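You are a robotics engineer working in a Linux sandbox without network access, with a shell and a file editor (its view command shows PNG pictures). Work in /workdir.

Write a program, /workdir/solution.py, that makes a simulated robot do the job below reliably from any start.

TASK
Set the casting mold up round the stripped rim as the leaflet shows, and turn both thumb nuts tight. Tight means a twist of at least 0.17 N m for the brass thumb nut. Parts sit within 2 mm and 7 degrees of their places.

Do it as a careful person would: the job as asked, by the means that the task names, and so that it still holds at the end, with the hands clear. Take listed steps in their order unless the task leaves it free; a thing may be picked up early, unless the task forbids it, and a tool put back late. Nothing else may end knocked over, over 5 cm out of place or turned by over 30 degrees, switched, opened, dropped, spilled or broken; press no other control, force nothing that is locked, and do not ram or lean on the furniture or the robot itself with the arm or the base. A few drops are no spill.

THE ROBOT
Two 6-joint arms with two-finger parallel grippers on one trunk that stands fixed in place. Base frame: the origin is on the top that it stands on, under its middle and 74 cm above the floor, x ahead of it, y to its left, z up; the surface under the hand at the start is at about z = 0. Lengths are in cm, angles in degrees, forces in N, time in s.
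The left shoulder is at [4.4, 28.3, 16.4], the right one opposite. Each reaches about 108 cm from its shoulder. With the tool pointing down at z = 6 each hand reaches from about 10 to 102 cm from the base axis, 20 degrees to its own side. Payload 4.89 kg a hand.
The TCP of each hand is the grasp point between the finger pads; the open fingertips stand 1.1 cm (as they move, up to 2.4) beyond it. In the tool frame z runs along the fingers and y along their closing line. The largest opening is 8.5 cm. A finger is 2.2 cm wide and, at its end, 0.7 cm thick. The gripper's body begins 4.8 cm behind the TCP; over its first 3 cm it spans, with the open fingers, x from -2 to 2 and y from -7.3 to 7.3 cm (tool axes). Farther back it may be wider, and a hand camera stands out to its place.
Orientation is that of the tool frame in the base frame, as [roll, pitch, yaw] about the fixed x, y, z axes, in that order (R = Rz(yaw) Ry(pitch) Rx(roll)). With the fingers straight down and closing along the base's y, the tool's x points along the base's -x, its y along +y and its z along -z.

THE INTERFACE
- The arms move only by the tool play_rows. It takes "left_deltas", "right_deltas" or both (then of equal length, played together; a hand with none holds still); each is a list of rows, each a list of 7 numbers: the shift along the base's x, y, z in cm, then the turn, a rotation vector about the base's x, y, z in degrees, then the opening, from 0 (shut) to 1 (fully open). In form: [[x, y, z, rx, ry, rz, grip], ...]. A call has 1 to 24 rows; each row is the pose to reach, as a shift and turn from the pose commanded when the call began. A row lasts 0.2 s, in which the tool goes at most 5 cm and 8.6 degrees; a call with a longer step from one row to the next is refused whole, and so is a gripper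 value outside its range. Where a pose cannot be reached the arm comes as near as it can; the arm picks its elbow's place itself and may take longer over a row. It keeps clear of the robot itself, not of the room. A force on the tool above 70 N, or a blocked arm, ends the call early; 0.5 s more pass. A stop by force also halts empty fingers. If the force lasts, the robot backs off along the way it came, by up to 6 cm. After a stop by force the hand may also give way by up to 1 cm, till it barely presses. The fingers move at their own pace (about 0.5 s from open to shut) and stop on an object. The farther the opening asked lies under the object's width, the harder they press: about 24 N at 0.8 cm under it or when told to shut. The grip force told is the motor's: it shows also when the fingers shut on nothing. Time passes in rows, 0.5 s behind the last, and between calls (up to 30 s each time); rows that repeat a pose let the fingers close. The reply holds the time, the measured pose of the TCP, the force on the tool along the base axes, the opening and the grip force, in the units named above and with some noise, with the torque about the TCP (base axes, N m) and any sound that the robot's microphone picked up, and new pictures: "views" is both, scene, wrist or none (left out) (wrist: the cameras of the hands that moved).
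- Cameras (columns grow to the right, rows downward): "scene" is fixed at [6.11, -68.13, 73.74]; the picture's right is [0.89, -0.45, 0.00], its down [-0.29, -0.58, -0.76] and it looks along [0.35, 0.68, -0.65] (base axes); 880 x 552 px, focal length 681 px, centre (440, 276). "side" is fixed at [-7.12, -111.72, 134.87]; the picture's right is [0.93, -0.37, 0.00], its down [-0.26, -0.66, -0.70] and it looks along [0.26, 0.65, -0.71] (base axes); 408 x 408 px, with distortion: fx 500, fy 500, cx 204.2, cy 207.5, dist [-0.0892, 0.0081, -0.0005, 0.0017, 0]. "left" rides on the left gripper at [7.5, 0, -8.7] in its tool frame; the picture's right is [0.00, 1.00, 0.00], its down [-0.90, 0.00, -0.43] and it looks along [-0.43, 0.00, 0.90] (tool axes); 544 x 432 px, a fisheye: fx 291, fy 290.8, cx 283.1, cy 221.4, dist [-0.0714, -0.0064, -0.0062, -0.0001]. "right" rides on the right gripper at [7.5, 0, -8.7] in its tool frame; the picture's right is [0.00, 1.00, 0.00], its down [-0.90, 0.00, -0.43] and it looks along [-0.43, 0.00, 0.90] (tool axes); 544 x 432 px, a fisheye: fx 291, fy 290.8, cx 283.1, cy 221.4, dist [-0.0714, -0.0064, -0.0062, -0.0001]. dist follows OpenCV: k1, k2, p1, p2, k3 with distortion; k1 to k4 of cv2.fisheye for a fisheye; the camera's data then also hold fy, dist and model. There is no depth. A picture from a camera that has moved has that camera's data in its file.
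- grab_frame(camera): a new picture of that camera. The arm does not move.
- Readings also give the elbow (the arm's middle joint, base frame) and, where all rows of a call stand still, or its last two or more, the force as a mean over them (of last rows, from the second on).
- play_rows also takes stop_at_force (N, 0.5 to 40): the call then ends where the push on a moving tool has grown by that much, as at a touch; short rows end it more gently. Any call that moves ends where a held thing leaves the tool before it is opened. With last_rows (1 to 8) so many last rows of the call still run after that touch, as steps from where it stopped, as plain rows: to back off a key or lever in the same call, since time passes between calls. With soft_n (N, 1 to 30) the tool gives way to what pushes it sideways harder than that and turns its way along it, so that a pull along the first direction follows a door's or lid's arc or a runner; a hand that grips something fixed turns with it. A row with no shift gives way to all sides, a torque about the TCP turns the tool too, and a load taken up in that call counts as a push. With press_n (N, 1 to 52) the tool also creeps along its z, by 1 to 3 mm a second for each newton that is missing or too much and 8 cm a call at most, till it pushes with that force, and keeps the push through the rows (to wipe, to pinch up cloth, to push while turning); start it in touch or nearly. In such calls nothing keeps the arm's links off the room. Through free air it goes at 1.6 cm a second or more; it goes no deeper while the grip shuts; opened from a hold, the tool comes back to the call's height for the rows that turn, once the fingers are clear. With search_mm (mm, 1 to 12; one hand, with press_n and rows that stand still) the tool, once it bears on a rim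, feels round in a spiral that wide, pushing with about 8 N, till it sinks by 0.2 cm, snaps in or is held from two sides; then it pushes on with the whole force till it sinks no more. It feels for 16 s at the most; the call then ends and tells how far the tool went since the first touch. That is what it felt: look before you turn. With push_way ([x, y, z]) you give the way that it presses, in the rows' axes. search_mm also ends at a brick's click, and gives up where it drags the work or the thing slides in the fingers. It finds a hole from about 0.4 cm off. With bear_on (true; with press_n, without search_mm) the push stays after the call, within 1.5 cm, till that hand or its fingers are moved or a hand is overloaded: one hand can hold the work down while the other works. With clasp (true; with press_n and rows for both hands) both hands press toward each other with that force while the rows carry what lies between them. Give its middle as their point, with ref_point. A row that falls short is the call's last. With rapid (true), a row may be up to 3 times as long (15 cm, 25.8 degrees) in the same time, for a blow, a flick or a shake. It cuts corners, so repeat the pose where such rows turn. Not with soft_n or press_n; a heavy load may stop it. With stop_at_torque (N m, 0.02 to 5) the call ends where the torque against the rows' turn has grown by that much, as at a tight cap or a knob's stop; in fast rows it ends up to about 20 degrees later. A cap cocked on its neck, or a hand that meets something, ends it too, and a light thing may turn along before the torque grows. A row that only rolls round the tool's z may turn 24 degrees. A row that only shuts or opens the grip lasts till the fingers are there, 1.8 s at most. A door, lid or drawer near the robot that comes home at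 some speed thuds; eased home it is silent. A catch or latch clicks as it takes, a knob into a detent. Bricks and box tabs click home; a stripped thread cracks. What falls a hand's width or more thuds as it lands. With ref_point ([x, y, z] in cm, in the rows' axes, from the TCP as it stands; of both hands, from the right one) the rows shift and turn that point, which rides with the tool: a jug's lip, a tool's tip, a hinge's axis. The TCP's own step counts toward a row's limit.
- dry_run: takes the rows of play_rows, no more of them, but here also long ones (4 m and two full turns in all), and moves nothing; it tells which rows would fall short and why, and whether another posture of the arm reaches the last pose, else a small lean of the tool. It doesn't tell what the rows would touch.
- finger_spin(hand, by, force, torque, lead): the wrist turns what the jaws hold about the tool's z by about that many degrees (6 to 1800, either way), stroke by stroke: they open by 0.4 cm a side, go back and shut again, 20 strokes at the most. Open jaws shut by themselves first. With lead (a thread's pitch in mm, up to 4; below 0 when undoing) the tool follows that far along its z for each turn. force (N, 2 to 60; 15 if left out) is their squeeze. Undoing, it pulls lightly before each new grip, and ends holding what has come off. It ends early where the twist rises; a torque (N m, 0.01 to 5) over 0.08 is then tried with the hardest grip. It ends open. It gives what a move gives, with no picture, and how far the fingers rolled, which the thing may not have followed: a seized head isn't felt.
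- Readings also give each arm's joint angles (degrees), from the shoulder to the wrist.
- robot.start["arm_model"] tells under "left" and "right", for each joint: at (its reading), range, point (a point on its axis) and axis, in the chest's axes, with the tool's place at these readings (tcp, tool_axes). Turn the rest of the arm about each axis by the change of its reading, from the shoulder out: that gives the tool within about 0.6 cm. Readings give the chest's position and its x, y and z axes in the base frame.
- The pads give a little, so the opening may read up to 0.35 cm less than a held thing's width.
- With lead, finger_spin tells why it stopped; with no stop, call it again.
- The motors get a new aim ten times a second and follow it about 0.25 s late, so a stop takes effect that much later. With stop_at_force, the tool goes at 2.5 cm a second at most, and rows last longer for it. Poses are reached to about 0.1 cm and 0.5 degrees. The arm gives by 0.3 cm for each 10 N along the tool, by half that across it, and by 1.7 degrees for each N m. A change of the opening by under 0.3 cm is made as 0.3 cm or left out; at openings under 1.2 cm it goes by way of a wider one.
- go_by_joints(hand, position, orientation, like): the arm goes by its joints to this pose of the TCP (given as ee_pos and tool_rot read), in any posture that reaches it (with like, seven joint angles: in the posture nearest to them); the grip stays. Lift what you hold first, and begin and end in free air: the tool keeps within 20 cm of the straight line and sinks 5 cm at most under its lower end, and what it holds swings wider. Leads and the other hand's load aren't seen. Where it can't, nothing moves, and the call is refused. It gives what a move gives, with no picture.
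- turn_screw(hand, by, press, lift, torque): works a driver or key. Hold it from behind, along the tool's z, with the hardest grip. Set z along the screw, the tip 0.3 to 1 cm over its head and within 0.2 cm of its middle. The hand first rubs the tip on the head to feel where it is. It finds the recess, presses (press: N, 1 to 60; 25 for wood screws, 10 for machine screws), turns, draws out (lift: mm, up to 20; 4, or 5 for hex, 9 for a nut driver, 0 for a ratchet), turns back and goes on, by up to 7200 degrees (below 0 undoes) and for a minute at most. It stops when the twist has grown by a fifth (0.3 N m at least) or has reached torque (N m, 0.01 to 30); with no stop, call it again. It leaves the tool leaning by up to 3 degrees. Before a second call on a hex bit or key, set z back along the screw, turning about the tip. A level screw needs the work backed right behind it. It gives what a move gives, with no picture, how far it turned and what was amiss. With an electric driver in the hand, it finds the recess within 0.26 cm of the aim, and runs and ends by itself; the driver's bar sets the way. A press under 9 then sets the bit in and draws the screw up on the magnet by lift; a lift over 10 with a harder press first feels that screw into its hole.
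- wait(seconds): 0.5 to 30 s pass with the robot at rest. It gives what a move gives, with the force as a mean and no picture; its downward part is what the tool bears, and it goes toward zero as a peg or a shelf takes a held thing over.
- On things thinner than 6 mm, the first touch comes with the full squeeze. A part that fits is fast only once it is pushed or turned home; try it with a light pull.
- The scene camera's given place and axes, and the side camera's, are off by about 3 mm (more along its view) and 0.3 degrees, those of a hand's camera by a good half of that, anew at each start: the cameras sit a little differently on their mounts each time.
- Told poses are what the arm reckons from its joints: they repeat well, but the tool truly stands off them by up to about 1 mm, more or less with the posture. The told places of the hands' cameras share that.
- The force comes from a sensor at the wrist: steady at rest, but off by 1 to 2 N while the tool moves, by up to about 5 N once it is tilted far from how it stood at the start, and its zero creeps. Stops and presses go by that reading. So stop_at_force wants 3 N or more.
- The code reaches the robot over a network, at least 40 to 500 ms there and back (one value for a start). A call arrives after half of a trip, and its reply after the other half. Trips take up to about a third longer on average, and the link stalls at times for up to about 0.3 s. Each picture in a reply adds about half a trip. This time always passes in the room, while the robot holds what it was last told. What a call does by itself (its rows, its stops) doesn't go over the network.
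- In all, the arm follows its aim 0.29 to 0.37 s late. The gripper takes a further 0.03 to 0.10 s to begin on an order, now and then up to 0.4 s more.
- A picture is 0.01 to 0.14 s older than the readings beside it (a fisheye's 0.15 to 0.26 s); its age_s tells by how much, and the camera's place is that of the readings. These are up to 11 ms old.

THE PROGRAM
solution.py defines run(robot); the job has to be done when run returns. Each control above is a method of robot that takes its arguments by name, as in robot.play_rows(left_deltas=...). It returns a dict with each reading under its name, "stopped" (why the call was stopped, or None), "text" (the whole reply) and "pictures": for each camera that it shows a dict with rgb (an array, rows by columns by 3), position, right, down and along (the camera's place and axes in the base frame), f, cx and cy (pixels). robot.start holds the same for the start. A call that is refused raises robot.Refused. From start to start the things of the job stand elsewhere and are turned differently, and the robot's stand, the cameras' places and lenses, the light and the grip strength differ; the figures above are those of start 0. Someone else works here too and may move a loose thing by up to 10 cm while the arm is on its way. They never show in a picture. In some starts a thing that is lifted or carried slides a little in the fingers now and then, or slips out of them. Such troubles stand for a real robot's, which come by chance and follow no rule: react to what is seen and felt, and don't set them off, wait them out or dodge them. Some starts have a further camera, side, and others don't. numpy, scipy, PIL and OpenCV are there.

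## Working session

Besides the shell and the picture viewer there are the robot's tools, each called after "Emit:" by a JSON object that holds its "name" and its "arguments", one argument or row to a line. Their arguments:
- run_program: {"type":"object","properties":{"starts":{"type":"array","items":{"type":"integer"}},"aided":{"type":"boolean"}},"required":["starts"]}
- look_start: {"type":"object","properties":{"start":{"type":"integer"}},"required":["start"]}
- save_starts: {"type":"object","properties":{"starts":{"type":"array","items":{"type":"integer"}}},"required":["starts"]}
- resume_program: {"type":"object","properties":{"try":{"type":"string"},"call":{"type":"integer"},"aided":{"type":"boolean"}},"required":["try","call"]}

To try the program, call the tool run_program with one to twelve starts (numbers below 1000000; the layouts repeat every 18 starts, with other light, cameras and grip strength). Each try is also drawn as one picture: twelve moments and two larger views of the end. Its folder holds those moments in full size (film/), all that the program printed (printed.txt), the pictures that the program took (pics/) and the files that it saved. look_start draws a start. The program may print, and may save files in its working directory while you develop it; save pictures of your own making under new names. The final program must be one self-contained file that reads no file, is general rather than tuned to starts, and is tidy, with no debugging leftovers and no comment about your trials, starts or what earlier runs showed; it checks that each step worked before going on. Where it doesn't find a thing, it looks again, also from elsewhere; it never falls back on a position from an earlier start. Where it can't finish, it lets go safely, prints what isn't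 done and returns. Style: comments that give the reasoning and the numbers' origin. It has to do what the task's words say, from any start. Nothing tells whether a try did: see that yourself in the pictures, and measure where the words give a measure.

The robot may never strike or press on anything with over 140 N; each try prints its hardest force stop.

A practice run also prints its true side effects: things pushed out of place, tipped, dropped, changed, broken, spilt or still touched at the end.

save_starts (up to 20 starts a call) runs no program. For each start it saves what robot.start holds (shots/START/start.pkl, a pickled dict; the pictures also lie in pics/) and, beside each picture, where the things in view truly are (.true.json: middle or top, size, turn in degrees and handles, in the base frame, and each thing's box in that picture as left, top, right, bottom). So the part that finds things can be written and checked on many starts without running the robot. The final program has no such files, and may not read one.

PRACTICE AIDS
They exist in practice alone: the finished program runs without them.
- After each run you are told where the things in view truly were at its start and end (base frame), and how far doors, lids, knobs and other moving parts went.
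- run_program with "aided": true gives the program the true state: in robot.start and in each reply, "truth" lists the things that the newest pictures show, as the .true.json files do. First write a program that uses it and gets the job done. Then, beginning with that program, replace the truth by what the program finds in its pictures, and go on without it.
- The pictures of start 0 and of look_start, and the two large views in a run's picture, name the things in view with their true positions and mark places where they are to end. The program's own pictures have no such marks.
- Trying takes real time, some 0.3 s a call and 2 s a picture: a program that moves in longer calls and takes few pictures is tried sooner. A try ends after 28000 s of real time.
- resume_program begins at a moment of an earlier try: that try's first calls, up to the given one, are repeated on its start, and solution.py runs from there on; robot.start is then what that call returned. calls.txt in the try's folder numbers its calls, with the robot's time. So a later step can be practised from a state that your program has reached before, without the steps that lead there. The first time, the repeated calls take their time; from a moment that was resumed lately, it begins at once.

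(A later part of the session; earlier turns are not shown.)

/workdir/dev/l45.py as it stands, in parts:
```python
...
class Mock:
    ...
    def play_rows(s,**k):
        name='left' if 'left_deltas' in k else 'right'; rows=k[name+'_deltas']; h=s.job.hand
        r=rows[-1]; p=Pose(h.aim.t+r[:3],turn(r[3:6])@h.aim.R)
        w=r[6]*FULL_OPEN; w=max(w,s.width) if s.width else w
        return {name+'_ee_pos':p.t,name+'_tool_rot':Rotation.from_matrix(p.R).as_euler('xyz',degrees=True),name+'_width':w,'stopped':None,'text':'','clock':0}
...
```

```bash
cd /workdir; dev/sum.sh 023 | cut -c1-420
```

```text
--- 023_start45
0 plate@0: mount0.81 SURVEY F2[1.42/0.83 t0] at(43.0 11.7 0.6) L w5.92 <<INJECTED DROP at (38.27 -9.02 12.20 | 180.0 0.1 89.9)>> <<plate: dropped on purpose>>
0 plate@15: F26[none: 0.92 0.48 col 0.88 bad 0 flat 0] F21[1.10/0.66free t58] F10[1.10/0.62free t58] at(41.1 -1.8 5.1) L w5.92 up[0.0.1.] put(45.00 8.00) touch0.09 | F2[1.42/0.81 t0] at(45.0 8.0 0.6) L w5.92 hand[-0.05 0.02 0.07] short-0.12 | F2[1.37/0.77 t0] over0.10
1 dome@31: F2[1.51/0.93 t0] at(19.3 -19.3 0.7) L w1.4 hand[-0.01 0. -0.05] short0.44 SEARCH [0.15 0.16 0.03] short -0.03 True 1.37 | F2[1.50/0.89 t1] over0.02
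2 dome@38: F2[1.49/0.89 t0] at(13.8 0.5 0.1) L w1.4 hand[-0.01 0.07 0.01] short0.02 | F2[1.56/0.94 t1] over0.07
3 rim@45: F2[1.44/0.85 t0] at(13.3 8.2 0.1) L w3.56 hand[0.02 0.04 0.01] short0.10 | F2[1.44/0.91 t1] over0.15
4 cone@52: F2[1.40/0.78 t0] at(20.6 -26.9 0.7) L w2.36 hand[ 0.02 0.05 -0.01] short0.66 SEARCH [ 0.03 -0.01 -0.07] short 0.07 True 2.36 | F2[1.31/0.81 t0] over0.07
5 short@59: F3[1.17/0.84 t0] at(28.6 17.5 1.0) L w5.69 hand[ 0.04 -0.03 0.08] short-0.10 | F2[1.28/0.78 t1] over0.01
6 short@66: F3[1.37/0.89 t0] at(25.2 17.5 1.0) L w5.69 hand[-0.07 0.02 0.04] short3.23 SEARCH [-0.1 0.04 -0.61] short -0.09 True 5.69 | F2[1.36/0.86 t2] over0.06
7 long@73: F3[1.34/0.85 t0] at(35.4 17.5 1.0) L w0.49 <<INJECTED DROP at (41.57 -9.02 15.54 | -179.8 -0.5 89.8)>> <<long wall: dropped on purpose>>
7 long@76: F22[1.27/0.77free t112] F16[1.25/0.76free t112] at(41.4 1.4 2.5) <<nudge (39.11 1.22 4.43 | 180.0 0.0 116.9) (42.68 3.03 4.43 | 180.0 0.0 116.9)>>
7 long@82: F11[1.46/0.87 t90] F2[1.41/0.81 t90] at(42.1 1.5 0.9) L w3.53 up[0.1.0.] <<long wall: the fingers didn't get it>>
7 long@88: F2[1.37/0.78 t90] at(42.2 1.5 0.9) L w3.08 up[0.1.0.] <<long wall: the fingers didn't get it>>
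7 long@91: F9[1.38/0.79 t90] at(46.5 4.2 0.9) L w3.47 up[0.1.0.] <<long wall: the fingers didn't get it>>
7 long@94: F2[1.46/0.97free t91] at(46.5 4.2 0.9) L w3.53 up[0.1.0.] <<long wall: the fingers didn't get it>>
7 long@97: F2[1.47/0.87 t90] at(46.8 4.3 0.9) L w3.53 up[0.1.0.] <<long wall: the fingers didn't get it>>
7 long@100: F2[1.36/0.76 t90] at(46.8 4.4 0.9) L w3.47 up[0.1.0.] <<long wall: the fingers didn't get it>>
7 long@103: F2[1.39/0.80 t90] at(46.4 4.1 0.9) L w3.53 up[0.1.0.] <<long wall: the fingers didn't get it>>
7 long@106: F2[1.37/0.77 t90] at(46.4 4.1 0.9) L w3.47 up[0.1.0.] <<long wall: the fingers didn't get it>>
7 long@109: F2[1.44/0.85 t90] at(46.5 4.1 0.9) L w3.56 up[0.1.0.] <<long wall: the fingers didn't get it>>
7 long@112: F2[1.46/0.87 t90] at(46.8 4.2 0.9) L w3.53 up[0.1.0.] <<long wall: the fingers didn't get it>>
7 long@115: F2[1.45/0.86 t90] at(46.8 4.2 0.9) L w3.56 up[0.1.0.] <<long wall: the fingers didn't get it>>
7 long@118: F2[1.38/0.78 t90] at(46.5 4.0 0.9) L w3.56 up[0.1.0.] <<long wall: the fingers didn't get it>> <<Not done: long wall, long wall, frame, nut, nut>>
--- 023_start46
0 plate@0: mount0.78 SURVEY F2[1.47/0.87 t0] at(46.7 24.1 0.6) L w5.9 hand[-0.02 0. -0.04] short0.04 | F2[1.38/0.77 t0] over0.09
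1 dome@19: F2[1.35/0.80 t0] at(28.5 -2.8 0.7) L w1.4 hand[-0.02 0. 0.02] short-0.08 | F2[1.43/0.82 t1] over0.00
2 dome@26: F2[1.37/0.86 t0] at(24.1 3.0 0.6) L w1.4 hand[-0.05 -0.02 -0.05] short-0.02 | F2[1.52/0.90 t1] over0.05
3 rim@33: F2[1.53/0.91 t0] at(29.6 5.8 0.7) L w3.56 <<INJECTED DROP at (38.44 -3.56 10.46 | -179.6 -0.7 -90.2)>> <<rim: dropped on purpose>>
3 rim@36: F14[none: 0.85 0.33 col 0.83 bad 0 flat 1] F10[1.16/0.69free t29] at(37.1 -1.9 4.0) L w3.53 hand[0.02 0. 0.06] short0.09 | F2[1.42/0.89 t1] over0.15
4 cone@46: F2[1.36/0.78 t0] at(20.7 14.4 0.6) L w2.3 hand[ 0.05 0.04 -0.07] short0.07 | F2[1.24/0.77 t0] over0.05
5 short@53: F3[1.22/0.82 t0] at(28.7 22.5 1.0) L w5.69 hand[-0.03 -0.05 -0.01] short0.09 | F2[1.27/0.76 t1] over0.00
6 short@60: F3[1.26/0.84 t0] at(25.2 22.6 1.0) L w5.69 hand[-0.09 0.03 0.12] short-0.06 | F2[1.30/0.78 t0] over0.02
7 long@67: F3[1.31/0.75 t0] at(35.4 22.5 1.0) L w0.47 hand[-0.08 0.03 0.01] short-0.05 | F2[1.34/0.84 t1] over0.04
8 long@74: F3[1.43/0.90 t0] at(32.0 22.5 1.0) L w0.47 hand[-0.01 0.03 0.37] short-0.29 | F2[1.34/0.80 t1] over0.01
9 frame@81: F2[1.36/0.84 t0] at(40.4 -26.5 0.6) L w8.21 hand[ 0.03 0.03 -0.04] short-0.05 | F30[1.18/0.70 t0] over0.00
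10 nut@88: F2[1.37/0.87 t0] at(22.7 -12.2 0.6) L w2.45 <<INJECTED DROP at (28.68 -6.32 13.46 | -179.7 0.3 146.1)>> <<nut: dropped on purpose>>
10 nut@91: F4[1.30/0.87 t0] at(27.1 -7.9 0.6) L w2.48 hand[-0.05 -0.03 -0.1 ] short0.04 | F2[1.26/0.78 t1] over0.62 spin1050.0 spin1050.0 spin601.0 spin575.0 spin574.0 | F2[1.28/0.80 t1] over0.10 spin1050.0 spin1050.0 spin870.0 spin870.0 spin778.0 | F2[1.31/0.75 t2] over0.12
11 nut@104: F2[1.33/0.78 t0] at(22.8 -30.0 0.7) L w2.48 hand[-0.01 0.03 -0. ] short0.07 | F2[1.36/0.84 t2] over0.58 spin1050.0 spin1050.0 spin210.0 spin210.0 | F2[1.39/0.86 t2] over0.05 <<The mold is set up and both nuts are tight.>>
--- 023_start49
0 plate@0: mount0.80 SURVEY F2[1.41/0.82 t0] at(43.8 13.8 0.6) L w5.93 hand[-0.02 0.02 0.04] short-0.06 | F2[1.36/0.78 t0] over0.11
1 dome@19: F2[1.42/0.90 t0] at(30.8 -16.3 0.7) L w1.37 <<INJECTED DROP at (37.36 -5.41 12.49 | -179.6 -0.2 -167.3)>> <<dome: dropped on purpose>>
1 dome@22: F8[1.32/0.75 t0] F4[1.36/0.77 t0] at(35.9 -7.7 3.1) L w1.37 up[0.0.1.] put(25.00 -3.00) touch0.07 | F2[1.38/0.88 t0] at(25.0 -3.1 0.6) L w1.41 hand[ 0.01 -0.01 0.05] short-0.18 | F2[1.48/0.87 t1] over0.01
2 dome@35: F2[1.41/0.85 t0] at(20.3 11.3 0.6) L w1.37 hand[-0.04 0. -0.08] short0.01 | F2[1.55/0.93 t1] over0.04
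3 rim@42: mount0.81 F2[1.33/0.79 t0] at(19.1 20.1 0.8) R w3.5 hand[0.01 0.04 0.09] short0.01 | F2[1.46/0.88 t1] over0.15
4 cone@54: F2[1.44/0.88 t0] at(22.9 -11.8 0.7) R w2.36 hand[ 0.06 -0.03 -0.11] short0.72 SEARCH [ 0. 0. -0.16] short 0.16 True 2.32 | F2[1.32/0.82 t1] over0.08
5 short@61: F3[1.25/0.80 t0] at(28.7 22.5 1.0) R w5.66 hand[-0.1 0.04 0.02] short3.10 SEARCH [-0.01 0.29 -0.76] short 0.06 False 5.66 | F2[1.35/0.82 t1] over0.04
6 short@68: F3[1.27/0.81 t0] at(25.3 22.5 1.0) R w5.74 hand[-0.03 -0.05 0.11] short3.13 SEARCH [-0.1 0.01 -0.73] short 0.03 True 5.74 | F2[1.40/0.83 t1] over0.03
7 long@75: F5[1.46/0.90 t0] at(35.5 22.5 1.1) R w0.49 hand[-0.01 -0.02 -0.03] short0.07 | F2[1.51/0.95 t0] over0.07
8 long@82: F3[1.36/0.79 t0] at(32.1 22.5 1.0) R w0.49 hand[ 0.01 -0.03 -0.04] short0.04 | F2[1.31/0.79 t1] over0.02
9 frame@89: F2[1.30/0.85 t0] at(42.8 -27.0 0.6) R w8.21 <<INJECTED DROP at (38.09 -4.03 11.93 | -179.9 -0.4 90.3)>> <<frame: dropped on purpose>>
9 frame@92: F20[1.10/0.70free t153] F32[1.18/0.78free t154] at(39.8 -13.2 5.0) R w8.21 hand[ 0.03 -0.01 -0.07] short-0.01 | F2[1.35/0.84 t0] over0.00
10 nut@102: F2[1.41/0.93 t0] at(25.6 -18.3 0.6) R w2.47 hand[-0.02 0.01 -0.02] short-0.01 | F2[1.27/0.82 t1] over0.63 spin1050.0 spin1050.0 spin107.0T | F2[1.33/0.84 t3] over0.10
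11 nut@112: F2[1.36/0.90 t0] at(33.7 -30.2 0.6) R w2.47 hand[-0.03 -0.02 0.05] short-0.01 | F2[1.40/0.86 t2] over0.64 spin1050.0 spin1050.0 spin286.0T | F2[1.31/0.84 t3] over0.05 <<The mold is set up and both nuts are tight.>>
--- 023_start50
0 plate@0: mount0.83 SURVEY F2[1.43/0.82 t0] at(44.3 28.5 0.5) L w5.92 <<plate: the left hand: stopped in row 5 (left hand): the held thing left the tool; the commanded pose is now th>>
0 plate@15: F4[1.47/0.87 t0] at(44.3 28.3 0.5) L w5.92 hand[-0.02 -0.02 -0. ] short3.89 SEARCH [-0.05 0.06 -0. ] short 0.00 True 5.92 | F2[1.38/0.79 t0] over0.07
1 dome@22: F2[1.43/0.91 t0] at(29.5 -15.3 0.7) L w0.53 <<dome: the fingers didn't get it>>
1 dome@25: F4[1.38/0.88 t0] F2[1.51/0.96 t0] at(22.0 -21.2 0.7) L w1.36 hand[-0.04 0.03 0.23] short0.35 SEARCH [-0.17 0.13 0.21] short -0.21 True 1.36 | F2[1.55/0.93 t1] over0.01
2 dome@35: F2[1.52/0.96 t0] at(20.3 -23.6 0.6) L w1.4 hand[-0.04 0. -0.17] short0.13 | F2[1.47/0.89 t1] over0.04
3 rim@42: F2[1.47/0.89 t0] at(18.0 11.5 0.7) L w3.4 hand[-0.01 -0.02 0.01] short0.07 | F2[1.47/0.95 t1] over0.14
4 cone@49: F2[1.39/0.81 t0] at(16.3 3.9 0.0) L w2.35 <<INJECTED DROP at (38.34 -7.19 11.76 | -179.9 0.9 -89.6)>> <<cone: dropped on purpose>>
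4 cone@52: F26[1.36/0.87free t110] F26[1.24/0.78free t109] at(33.8 -5.5 2.8) L w2.33 up[0.984807750.0.17364818] put(26.58 -6.96) touch0.02 | F2[1.31/0.74 t80] at(26.5 -7.0 1.4) L w2.33 up[0.0.1.] put(24.00 -7.00) touch0.09 | F2[1.37/0.85 t0] at(24.0 -7.0 0.7) L w2.35 hand[ 0.02 -0.02 -0.01] short0.11 | F2[1.31/0.84 t0] over0.08
5 short@68: F27[1.12/0.69 t0] at(28.6 22.5 1.0) L w5.69 <<INJECTED DROP at (38.34 1.24 15.26 | -179.9 0.1 -90.2)>> <<short wall: dropped on purpose>>
5 short@71: F12[1.22/0.87 t0] F2[1.39/0.81 t0] at(29.1 8.1 0.5) L w5.69 hand[-0.03 0.06 -0.04] short0.11 | F2[1.38/0.82 t1] over0.03
6 short@81: F3[1.36/0.86 t0] at(25.1 22.5 0.9) L w5.69 hand[-0.12 -0.04 0.56] short-0.27 | F2[1.41/0.90 t0] over0.04
7 long@88: F3[1.49/0.91 t0] at(35.4 22.5 1.0) L w0.48 hand[ 0.06 -0.01 0.4 ] short-0.34 | F2[1.43/0.90 t0] over0.02
8 long@95: F3[1.30/0.73 t0] at(32.0 22.5 1.0) L w0.48 <<long wall: the left hand: stopped in row 8 (left hand): the held thing left the tool; the commanded pose is no>>
8 long@98: F30[1.42/0.92free t85] F24[1.41/0.92free t83] at(25.1 12.2 1.5) L w4.37 up[0.1.0.] put(47.15 13.49) touch0.11 | F2[1.37/0.79 t90] at(47.1 13.4 0.9) L w4.39 up[1.0.0.] put(42.85 13.51) touch0.02 | F2[1.27/0.78 t90] at(42.9 13.5 5.5) L w0.48 up[0.0.1.] put(45.00 13.00) touch0.07 | F2[1.39/0.92 t0] at(45.0 13.0 0.6) L w0.48 hand[ 0.06 -0.03 1.14] short-0.28 | F2[1.35/0.82 t1] over0.02
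9 frame@117: F2[1.28/0.86 t0] at(41.5 -29.5 0.7) L w8.21 hand[ 0.02 -0.05 0. ] short0.01 | F2[1.31/0.82 t0] over0.03
10 nut@124: F2[1.34/0.90 t0] at(23.5 3.1 0.6) L w2.44 hand[0.03 0.05 0.06] short0.45 SEARCH [-0.08 0.01 -0.5 ] short -0.10 True 2.44 | F2[1.35/0.84 t1] over0.62 spin1050.0 spin1050.0 spin79.0T | F2[1.33/0.81 t1] over0.04
11 nut@134: F2[1.33/0.80 t0] at(19.5 -27.9 0.7) L w2.48 hand[-0.02 -0.04 -0.01] short0.03 | F2[1.39/0.89 t1] over0.61 spin1050.0 spin1050.0 spin296.0T | F2[1.36/0.87 t2] over0.07 <<The mold is set up and both nuts are tight.>>
```

View /workdir/runs/023_start45/film.png

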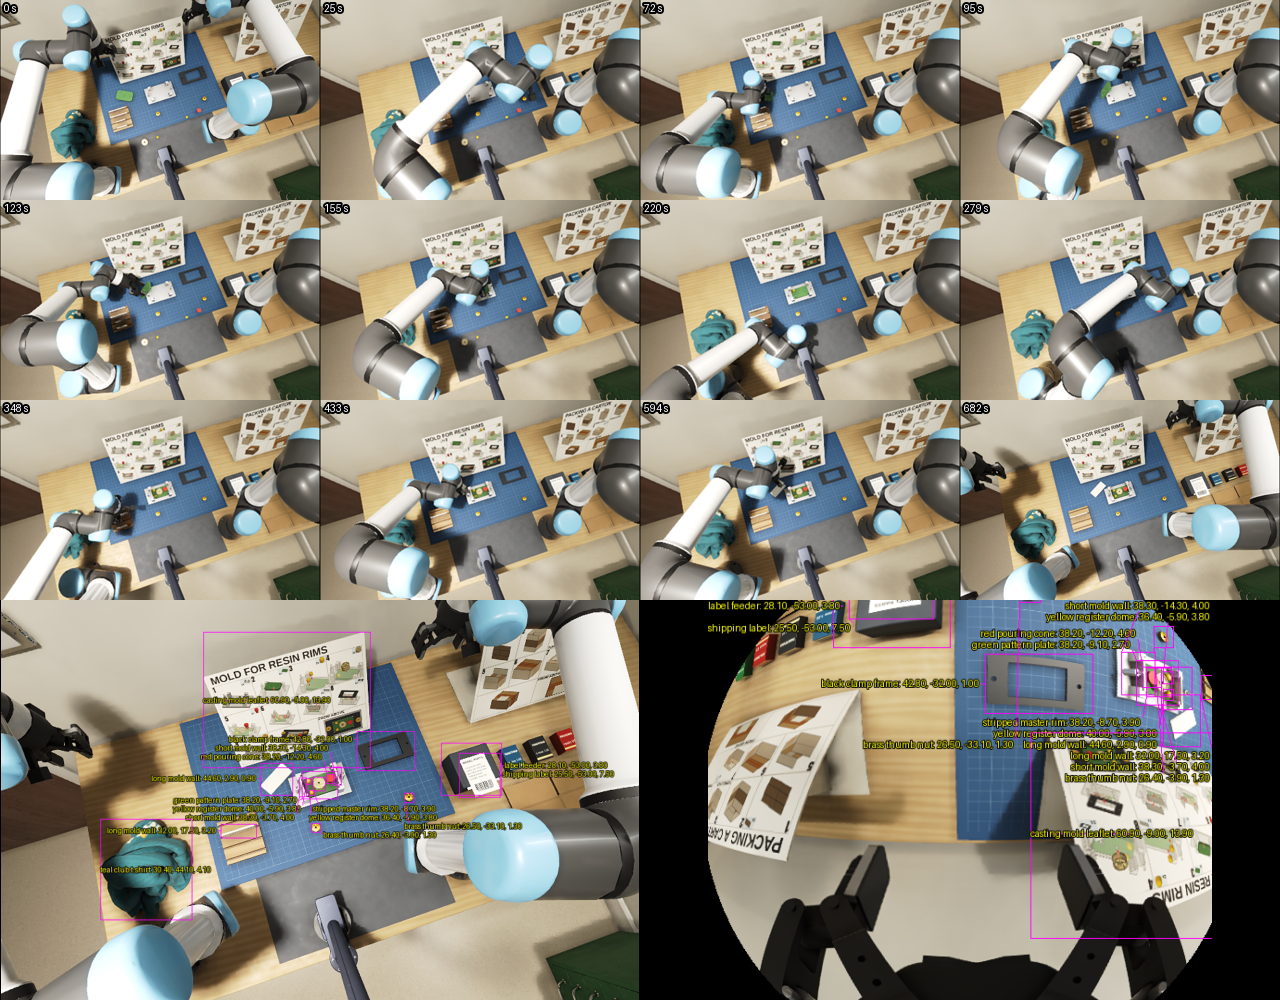

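```bash
cd /workdir; grep -n "grip\|  part\|nudge" runs/023_start45/log.txt | tail -30 | cut -c1-200; echo; grep -n "70\|force on" runs/023_start45/trace.txt | grep -i "stopped" | cut -c1-420 | tail -8; echo; grep "grip" runs/023_start50/log.txt | tail -9 | head -5; grep -h finger_spin runs/023_start46/trace.txt | cut -c1-12,80-330
```

```text
92:  grip left (25.22 17.55 6.30 | 179.9 0.2 180.0) width 5.7 5.69 [-0.1 -0.3  0.3] up None
100:  part (38.31 -14.14 1.84 | 2.1 0.0 0.4) over seat 0.06
103:  part (35.39 17.47 1.00 | -0.0 -0.0 90.1) over seat inf
104:  grip left (35.39 17.48 6.56 | 179.9 -0.1 89.8) width 0.5 0.49 [-0.1 -0.8  0.6] up None
111:  part (41.37 1.40 2.54 | 112.6 0.0 116.9) over seat inf
112:  nudge (39.11 1.22 4.43 | 180.0 0.0 116.9) (42.68 3.03 4.43 | 180.0 0.0 116.9)
116:  part (42.11 1.52 0.92 | 90.0 0.0 121.7) over seat inf
117:  grip left (43.69 3.27 3.37 | 179.7 0.4 121.7) width 4.4 3.53 [-0.3 -0.2  3.5] up [0. 1. 0.]
121:  part (42.20 1.53 0.95 | 90.0 -0.0 121.7) over seat inf
122:  grip left (44.22 2.70 3.37 | 179.1 0.4 121.8) width 4.4 3.08 [0.  0.1 6.2] up [0. 1. 0.]
126:  part (46.47 4.19 0.89 | -90.0 -0.0 121.7) over seat inf
127:  grip left (44.52 3.08 3.38 | -179.7 0.3 -58.2) width 4.4 3.47 [-0.2 -1.2  2.7] up [0. 1. 0.]
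131:  part (46.46 4.19 0.91 | -90.6 -0.1 121.8) over seat inf
132:  grip left (44.03 3.89 3.34 | -178.8 0.1 -58.2) width 4.4 3.53 [-1.4  0.9  7. ] up [0. 1. 0.]
136:  part (46.80 4.34 0.94 | -90.1 -0.0 121.5) over seat inf
137:  grip left (44.85 3.24 3.39 | -179.7 0.2 121.5) width 4.4 3.53 [ 1.  -1.3  2.2] up [0. 1. 0.]
141:  part (46.80 4.37 0.91 | -90.0 -0.0 121.4) over seat inf
142:  grip left (44.38 4.10 3.33 | -179.3 0.2 121.5) width 4.4 3.47 [ 0.3 -0.3  6.1] up [0. 1. 0.]
146:  part (46.44 4.10 0.89 | -90.0 0.0 121.8) over seat inf
147:  grip left (44.84 2.46 3.38 | -179.7 0.1 122.0) width 4.4 3.53 [ 0.1 -0.7  2.9] up [0. 1. 0.]
151:  part (46.44 4.07 0.90 | -90.0 0.0 121.8) over seat inf
152:  grip left (44.51 2.92 3.37 | -179.8 0.0 -58.3) width 4.4 3.47 [-0.1 -0.4  2. ] up [0. 1. 0.]
156:  part (46.45 4.09 0.92 | -90.1 -0.0 121.8) over seat inf
157:  grip left (44.08 3.77 3.34 | -179.3 0.1 -58.3) width 4.4 3.56 [-1.   0.3  6.5] up [0. 1. 0.]
161:  part (46.80 4.24 0.91 | -90.1 -0.0 121.4) over seat inf
162:  grip left (45.17 2.61 3.38 | -179.6 -0.1 -58.5) width 4.4 3.53 [-0.7 -1.   3. ] up [0. 1. 0.]
166:  part (46.83 4.23 0.94 | -90.1 -0.0 121.4) over seat inf
167:  grip left (44.42 3.93 3.35 | -179.4 0.1 121.5) width 4.4 3.56 [-0.3  0.3  6.9] up [0. 1. 0.]
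171:  part (46.53 4.05 0.94 | -90.0 0.0 121.5) over seat inf
172:  grip left (43.91 4.05 3.40 | -179.5 -0.1 121.6) width 4.4 3.56 [ 0.3 -0.5  2. ] up [0. 1. 0.]

53:53 162.5 left play_rows {'left_deltas': 10, 'stop_at_force': 4} (38.28 -9.02 3.99 | 179.9 -0.2 89.8) 5.92 [-0.4  0.   0.7] ["stopped in row 10 (left hand): the force on the tool changed by as much as was asked; the commanded pose now lies on the row's line, as far along as the tool got"]
68:68 196.4 left play_rows {'left_deltas': 19, 'stop_at_force': 4} (40.13 -5.79 6.09 | -179.8 0.4 -120.3) 1.4 [-0.1 -0.6  0. ] ["stopped in row 13 (left hand): the force on the tool changed by as much as was asked; the commanded pose now lies on the row's line, as far along as the tool got"]
84:84 235.5 left play_rows {'left_deltas': 19, 'stop_at_force': 4} (36.42 -5.89 5.70 | 179.8 0.0 120.4) 1.4 [ 0.2 -0.3  0.5] ["stopped in row 18 (left hand): the force on the tool changed by as much as was asked; the commanded pose now lies on the row's line, as far along as the tool got"]
98:98 266.6 left play_rows {'left_deltas': 18, 'stop_at_force': 4} (38.22 -8.64 5.83 | 180.0 0.0 90.1) 3.56 [-0.2 -0.2  0.7] ["stopped in row 16 (left hand): the force on the tool changed by as much as was asked; the commanded pose now lies on the row's line, as far along as the tool got"]
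113:112 296.1 left play_rows {'left_deltas': 19, 'stop_at_force': 4} (38.22 -12.32 7.63 | -179.9 0.2 90.0) 2.36 [-0.2 -0.4  0.6] ["stopped in row 11 (left hand): the force on the tool changed by as much as was asked; the commanded pose now lies on the row's line, as far along as the tool got"]
129:128 336.4 left play_rows {'left_deltas': 7, 'stop_at_force': 4} (38.26 -3.65 7.78 | 180.0 -0.3 -90.0) 5.69 [-0.1  0.1  0.7] ["stopped in row 7 (left hand): the force on the tool changed by as much as was asked; the commanded pose now lies on the row's line, as far along as the tool got"]
143:142 369.1 left play_rows {'left_deltas': 22, 'stop_at_force': 4} (38.35 -14.26 11.09 | 179.8 0.0 89.7) 5.69 [ 0.  -0.3  0.9] ["stopped in row 13 (left hand): the force on the tool changed by as much as was asked; the commanded pose now lies on the row's line, as far along as the tool got"]
193:186 472.8 left play_rows {'left_deltas': 2} (44.22 2.70 3.37 | 179.1 0.4 121.8) 3.08 [0.  0.1 6.2] ['stops so far: 1, the hardest at 70 N', 'stopped in row 2 (left hand): the force on the tool passed its limit at 70 N (the readings are from after the stop); the commanded pose is now the measured one']

  grip left (35.38 22.46 6.49 | 180.0 -0.1 89.7) width 0.5 0.48 [0.5 0.4 1.1] up None
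  grip left (32.01 22.47 6.48 | 180.0 -0.3 89.6) width 0.5 0.48 [-0.3  0.4  0.5] up None
  grip left (26.74 13.35 3.91 | 172.9 -7.4 133.4) width 4.4 4.37 [-0.7  0.9 -0.4] up [0. 1. 0.]
  grip left (44.74 14.28 3.27 | -180.0 34.7 102.7) width 4.4 4.39 [ 1.5 -0.4  3.3] up [1. 0. 0.]
  grip left (41.54 13.22 7.13 | 179.7 -49.9 12.4) width 0.5 0.48 [-2.2 -0.6 -4.5] up [0. 0. 1.]
203 680.5 le0.4} (38.25 3.06 10.11 | 179.8 -0.6 -5.4) 3.74 [-0.4 -0.3  0.5] ['fingers rolled: 1050.0', 'strokes: 7']
205 748.9 le0.4} (38.15 3.07 9.88 | 180.0 0.4 -5.7) 3.74 [ 0.3 -0.4  0.5] ['fingers rolled: 1050.0', 'strokes: 7']
207 817.8 le0.4} (38.08 3.13 9.79 | -179.8 -0.2 85.5) 3.74 [ 0.  -0.8  0.2] ['fingers rolled: 601.0', 'strokes: 8']
209 884.2 le0.4} (38.05 3.14 9.64 | -179.9 0.4 110.0) 3.74 [ 0.6 -0.9  0.1] ['fingers rolled: 575.0', 'strokes: 8']
211 956.6 le0.4} (38.00 3.14 9.45 | -179.9 0.1 110.4) 3.71 [ 0.1 -0.7  0.1] ['fingers rolled: 574.0', 'strokes: 10']
219 1045.2 l 0.4} (37.84 3.14 9.69 | -179.8 0.7 -5.3) 3.67 [ 0.3 -0.4  0.4] ['fingers rolled: 1050.0', 'strokes: 7']
221 1120.4 l 0.4} (37.68 3.29 9.47 | -179.6 -0.4 -5.4) 3.74 [ 0.2 -0.7 -0.3] ['fingers rolled: 1050.0', 'strokes: 7']
223 1186.8 l 0.4} (37.72 3.34 9.44 | 179.6 0.2 -5.2) 3.64 [ 0.4 -0.8  0.1] ['fingers rolled: 870.0', 'strokes: 6']
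225 1253.2 l 0.4} (37.57 3.42 9.45 | -179.8 0.2 -4.8) 3.74 [-0.3 -0.2  0.5] ['fingers rolled: 870.0', 'strokes: 6']
227 1324.6 l 0.4} (37.44 3.52 9.43 | 179.9 0.0 60.9) 3.67 [-0.3 -0.4  0.2] ['fingers rolled: 778.0', 'strokes: 7', 'stopped: it turns too hard, or the strokes slip, at about 0.36 N m']
248 1442.4 l 0.4} (38.24 -10.54 10.13 | -179.5 -0.4 -15.9) 3.74 [ 0.3 -1.   0. ] ['fingers rolled: 1050.0', 'strokes: 7']
250 1510.2 l 0.4} (38.19 -10.52 9.83 | 179.6 0.5 -16.5) 3.74 [-0.4 -0.7 -0.3] ['fingers rolled: 1050.0', 'strokes: 7']
252 1542.9 l 0.4} (38.19 -10.52 9.80 | -179.7 0.0 78.2) 3.67 [ 0.3 -1.  -0.3] ['fingers rolled: 210.0', 'strokes: 4', 'stopped: it turns too hard, or the strokes slip, at about 0.29 N m']
254 1573.3 l 0.4} (38.16 -10.52 9.73 | -179.9 -0.3 78.9) 3.74 [ 0.2 -0.4 -0.7] ['fingers rolled: 210.0', 'strokes: 4', 'stopped: it turns too hard, or the strokes slip, at about 0.30 N m']
```

```bash
cd /workdir; cat > solution.py <<'EOF'
def run(robot):
    r = robot.play_rows(left_deltas=[[0,0,0,0,0,0,0]]*5, right_deltas=[[0,0,0,0,0,0,0]]*5)
    print("GRIP", r["left_grip_force"], r["right_grip_force"])
EOF
grep -n "finger_spin" runs/023_start46/calls.txt | head -3 | cut -c1-200; grep -n "finger_spin" runs/023_start49/calls.txt | head -3 | cut -c1-200; ls runs/023_start46/state_* | tail -8; grep -B6 -m1 finger_spin runs/023_start46/calls.txt | cut -c1-160
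```

```text
303:303 680.5 s finger_spin
305:305 748.9 s finger_spin
307:307 817.8 s finger_spin
343:343 716.6 s finger_spin
345:345 784.6 s finger_spin
347:347 813.3 s finger_spin
runs/023_start46/state_088.pkl
runs/023_start46/state_091.pkl
runs/023_start46/state_095.pkl
runs/023_start46/state_098.pkl
runs/023_start46/state_101.pkl
runs/023_start46/state_104.pkl
runs/023_start46/state_108.pkl
runs/023_start46/state_111.pkl
297 607.0 s dry_run
298 609.2 s play_rows
299 609.9 s dry_run
300 612.1 s play_rows
301 616.5 s play_rows
302 619.5 s play_rows
303 680.5 s finger_spin
```

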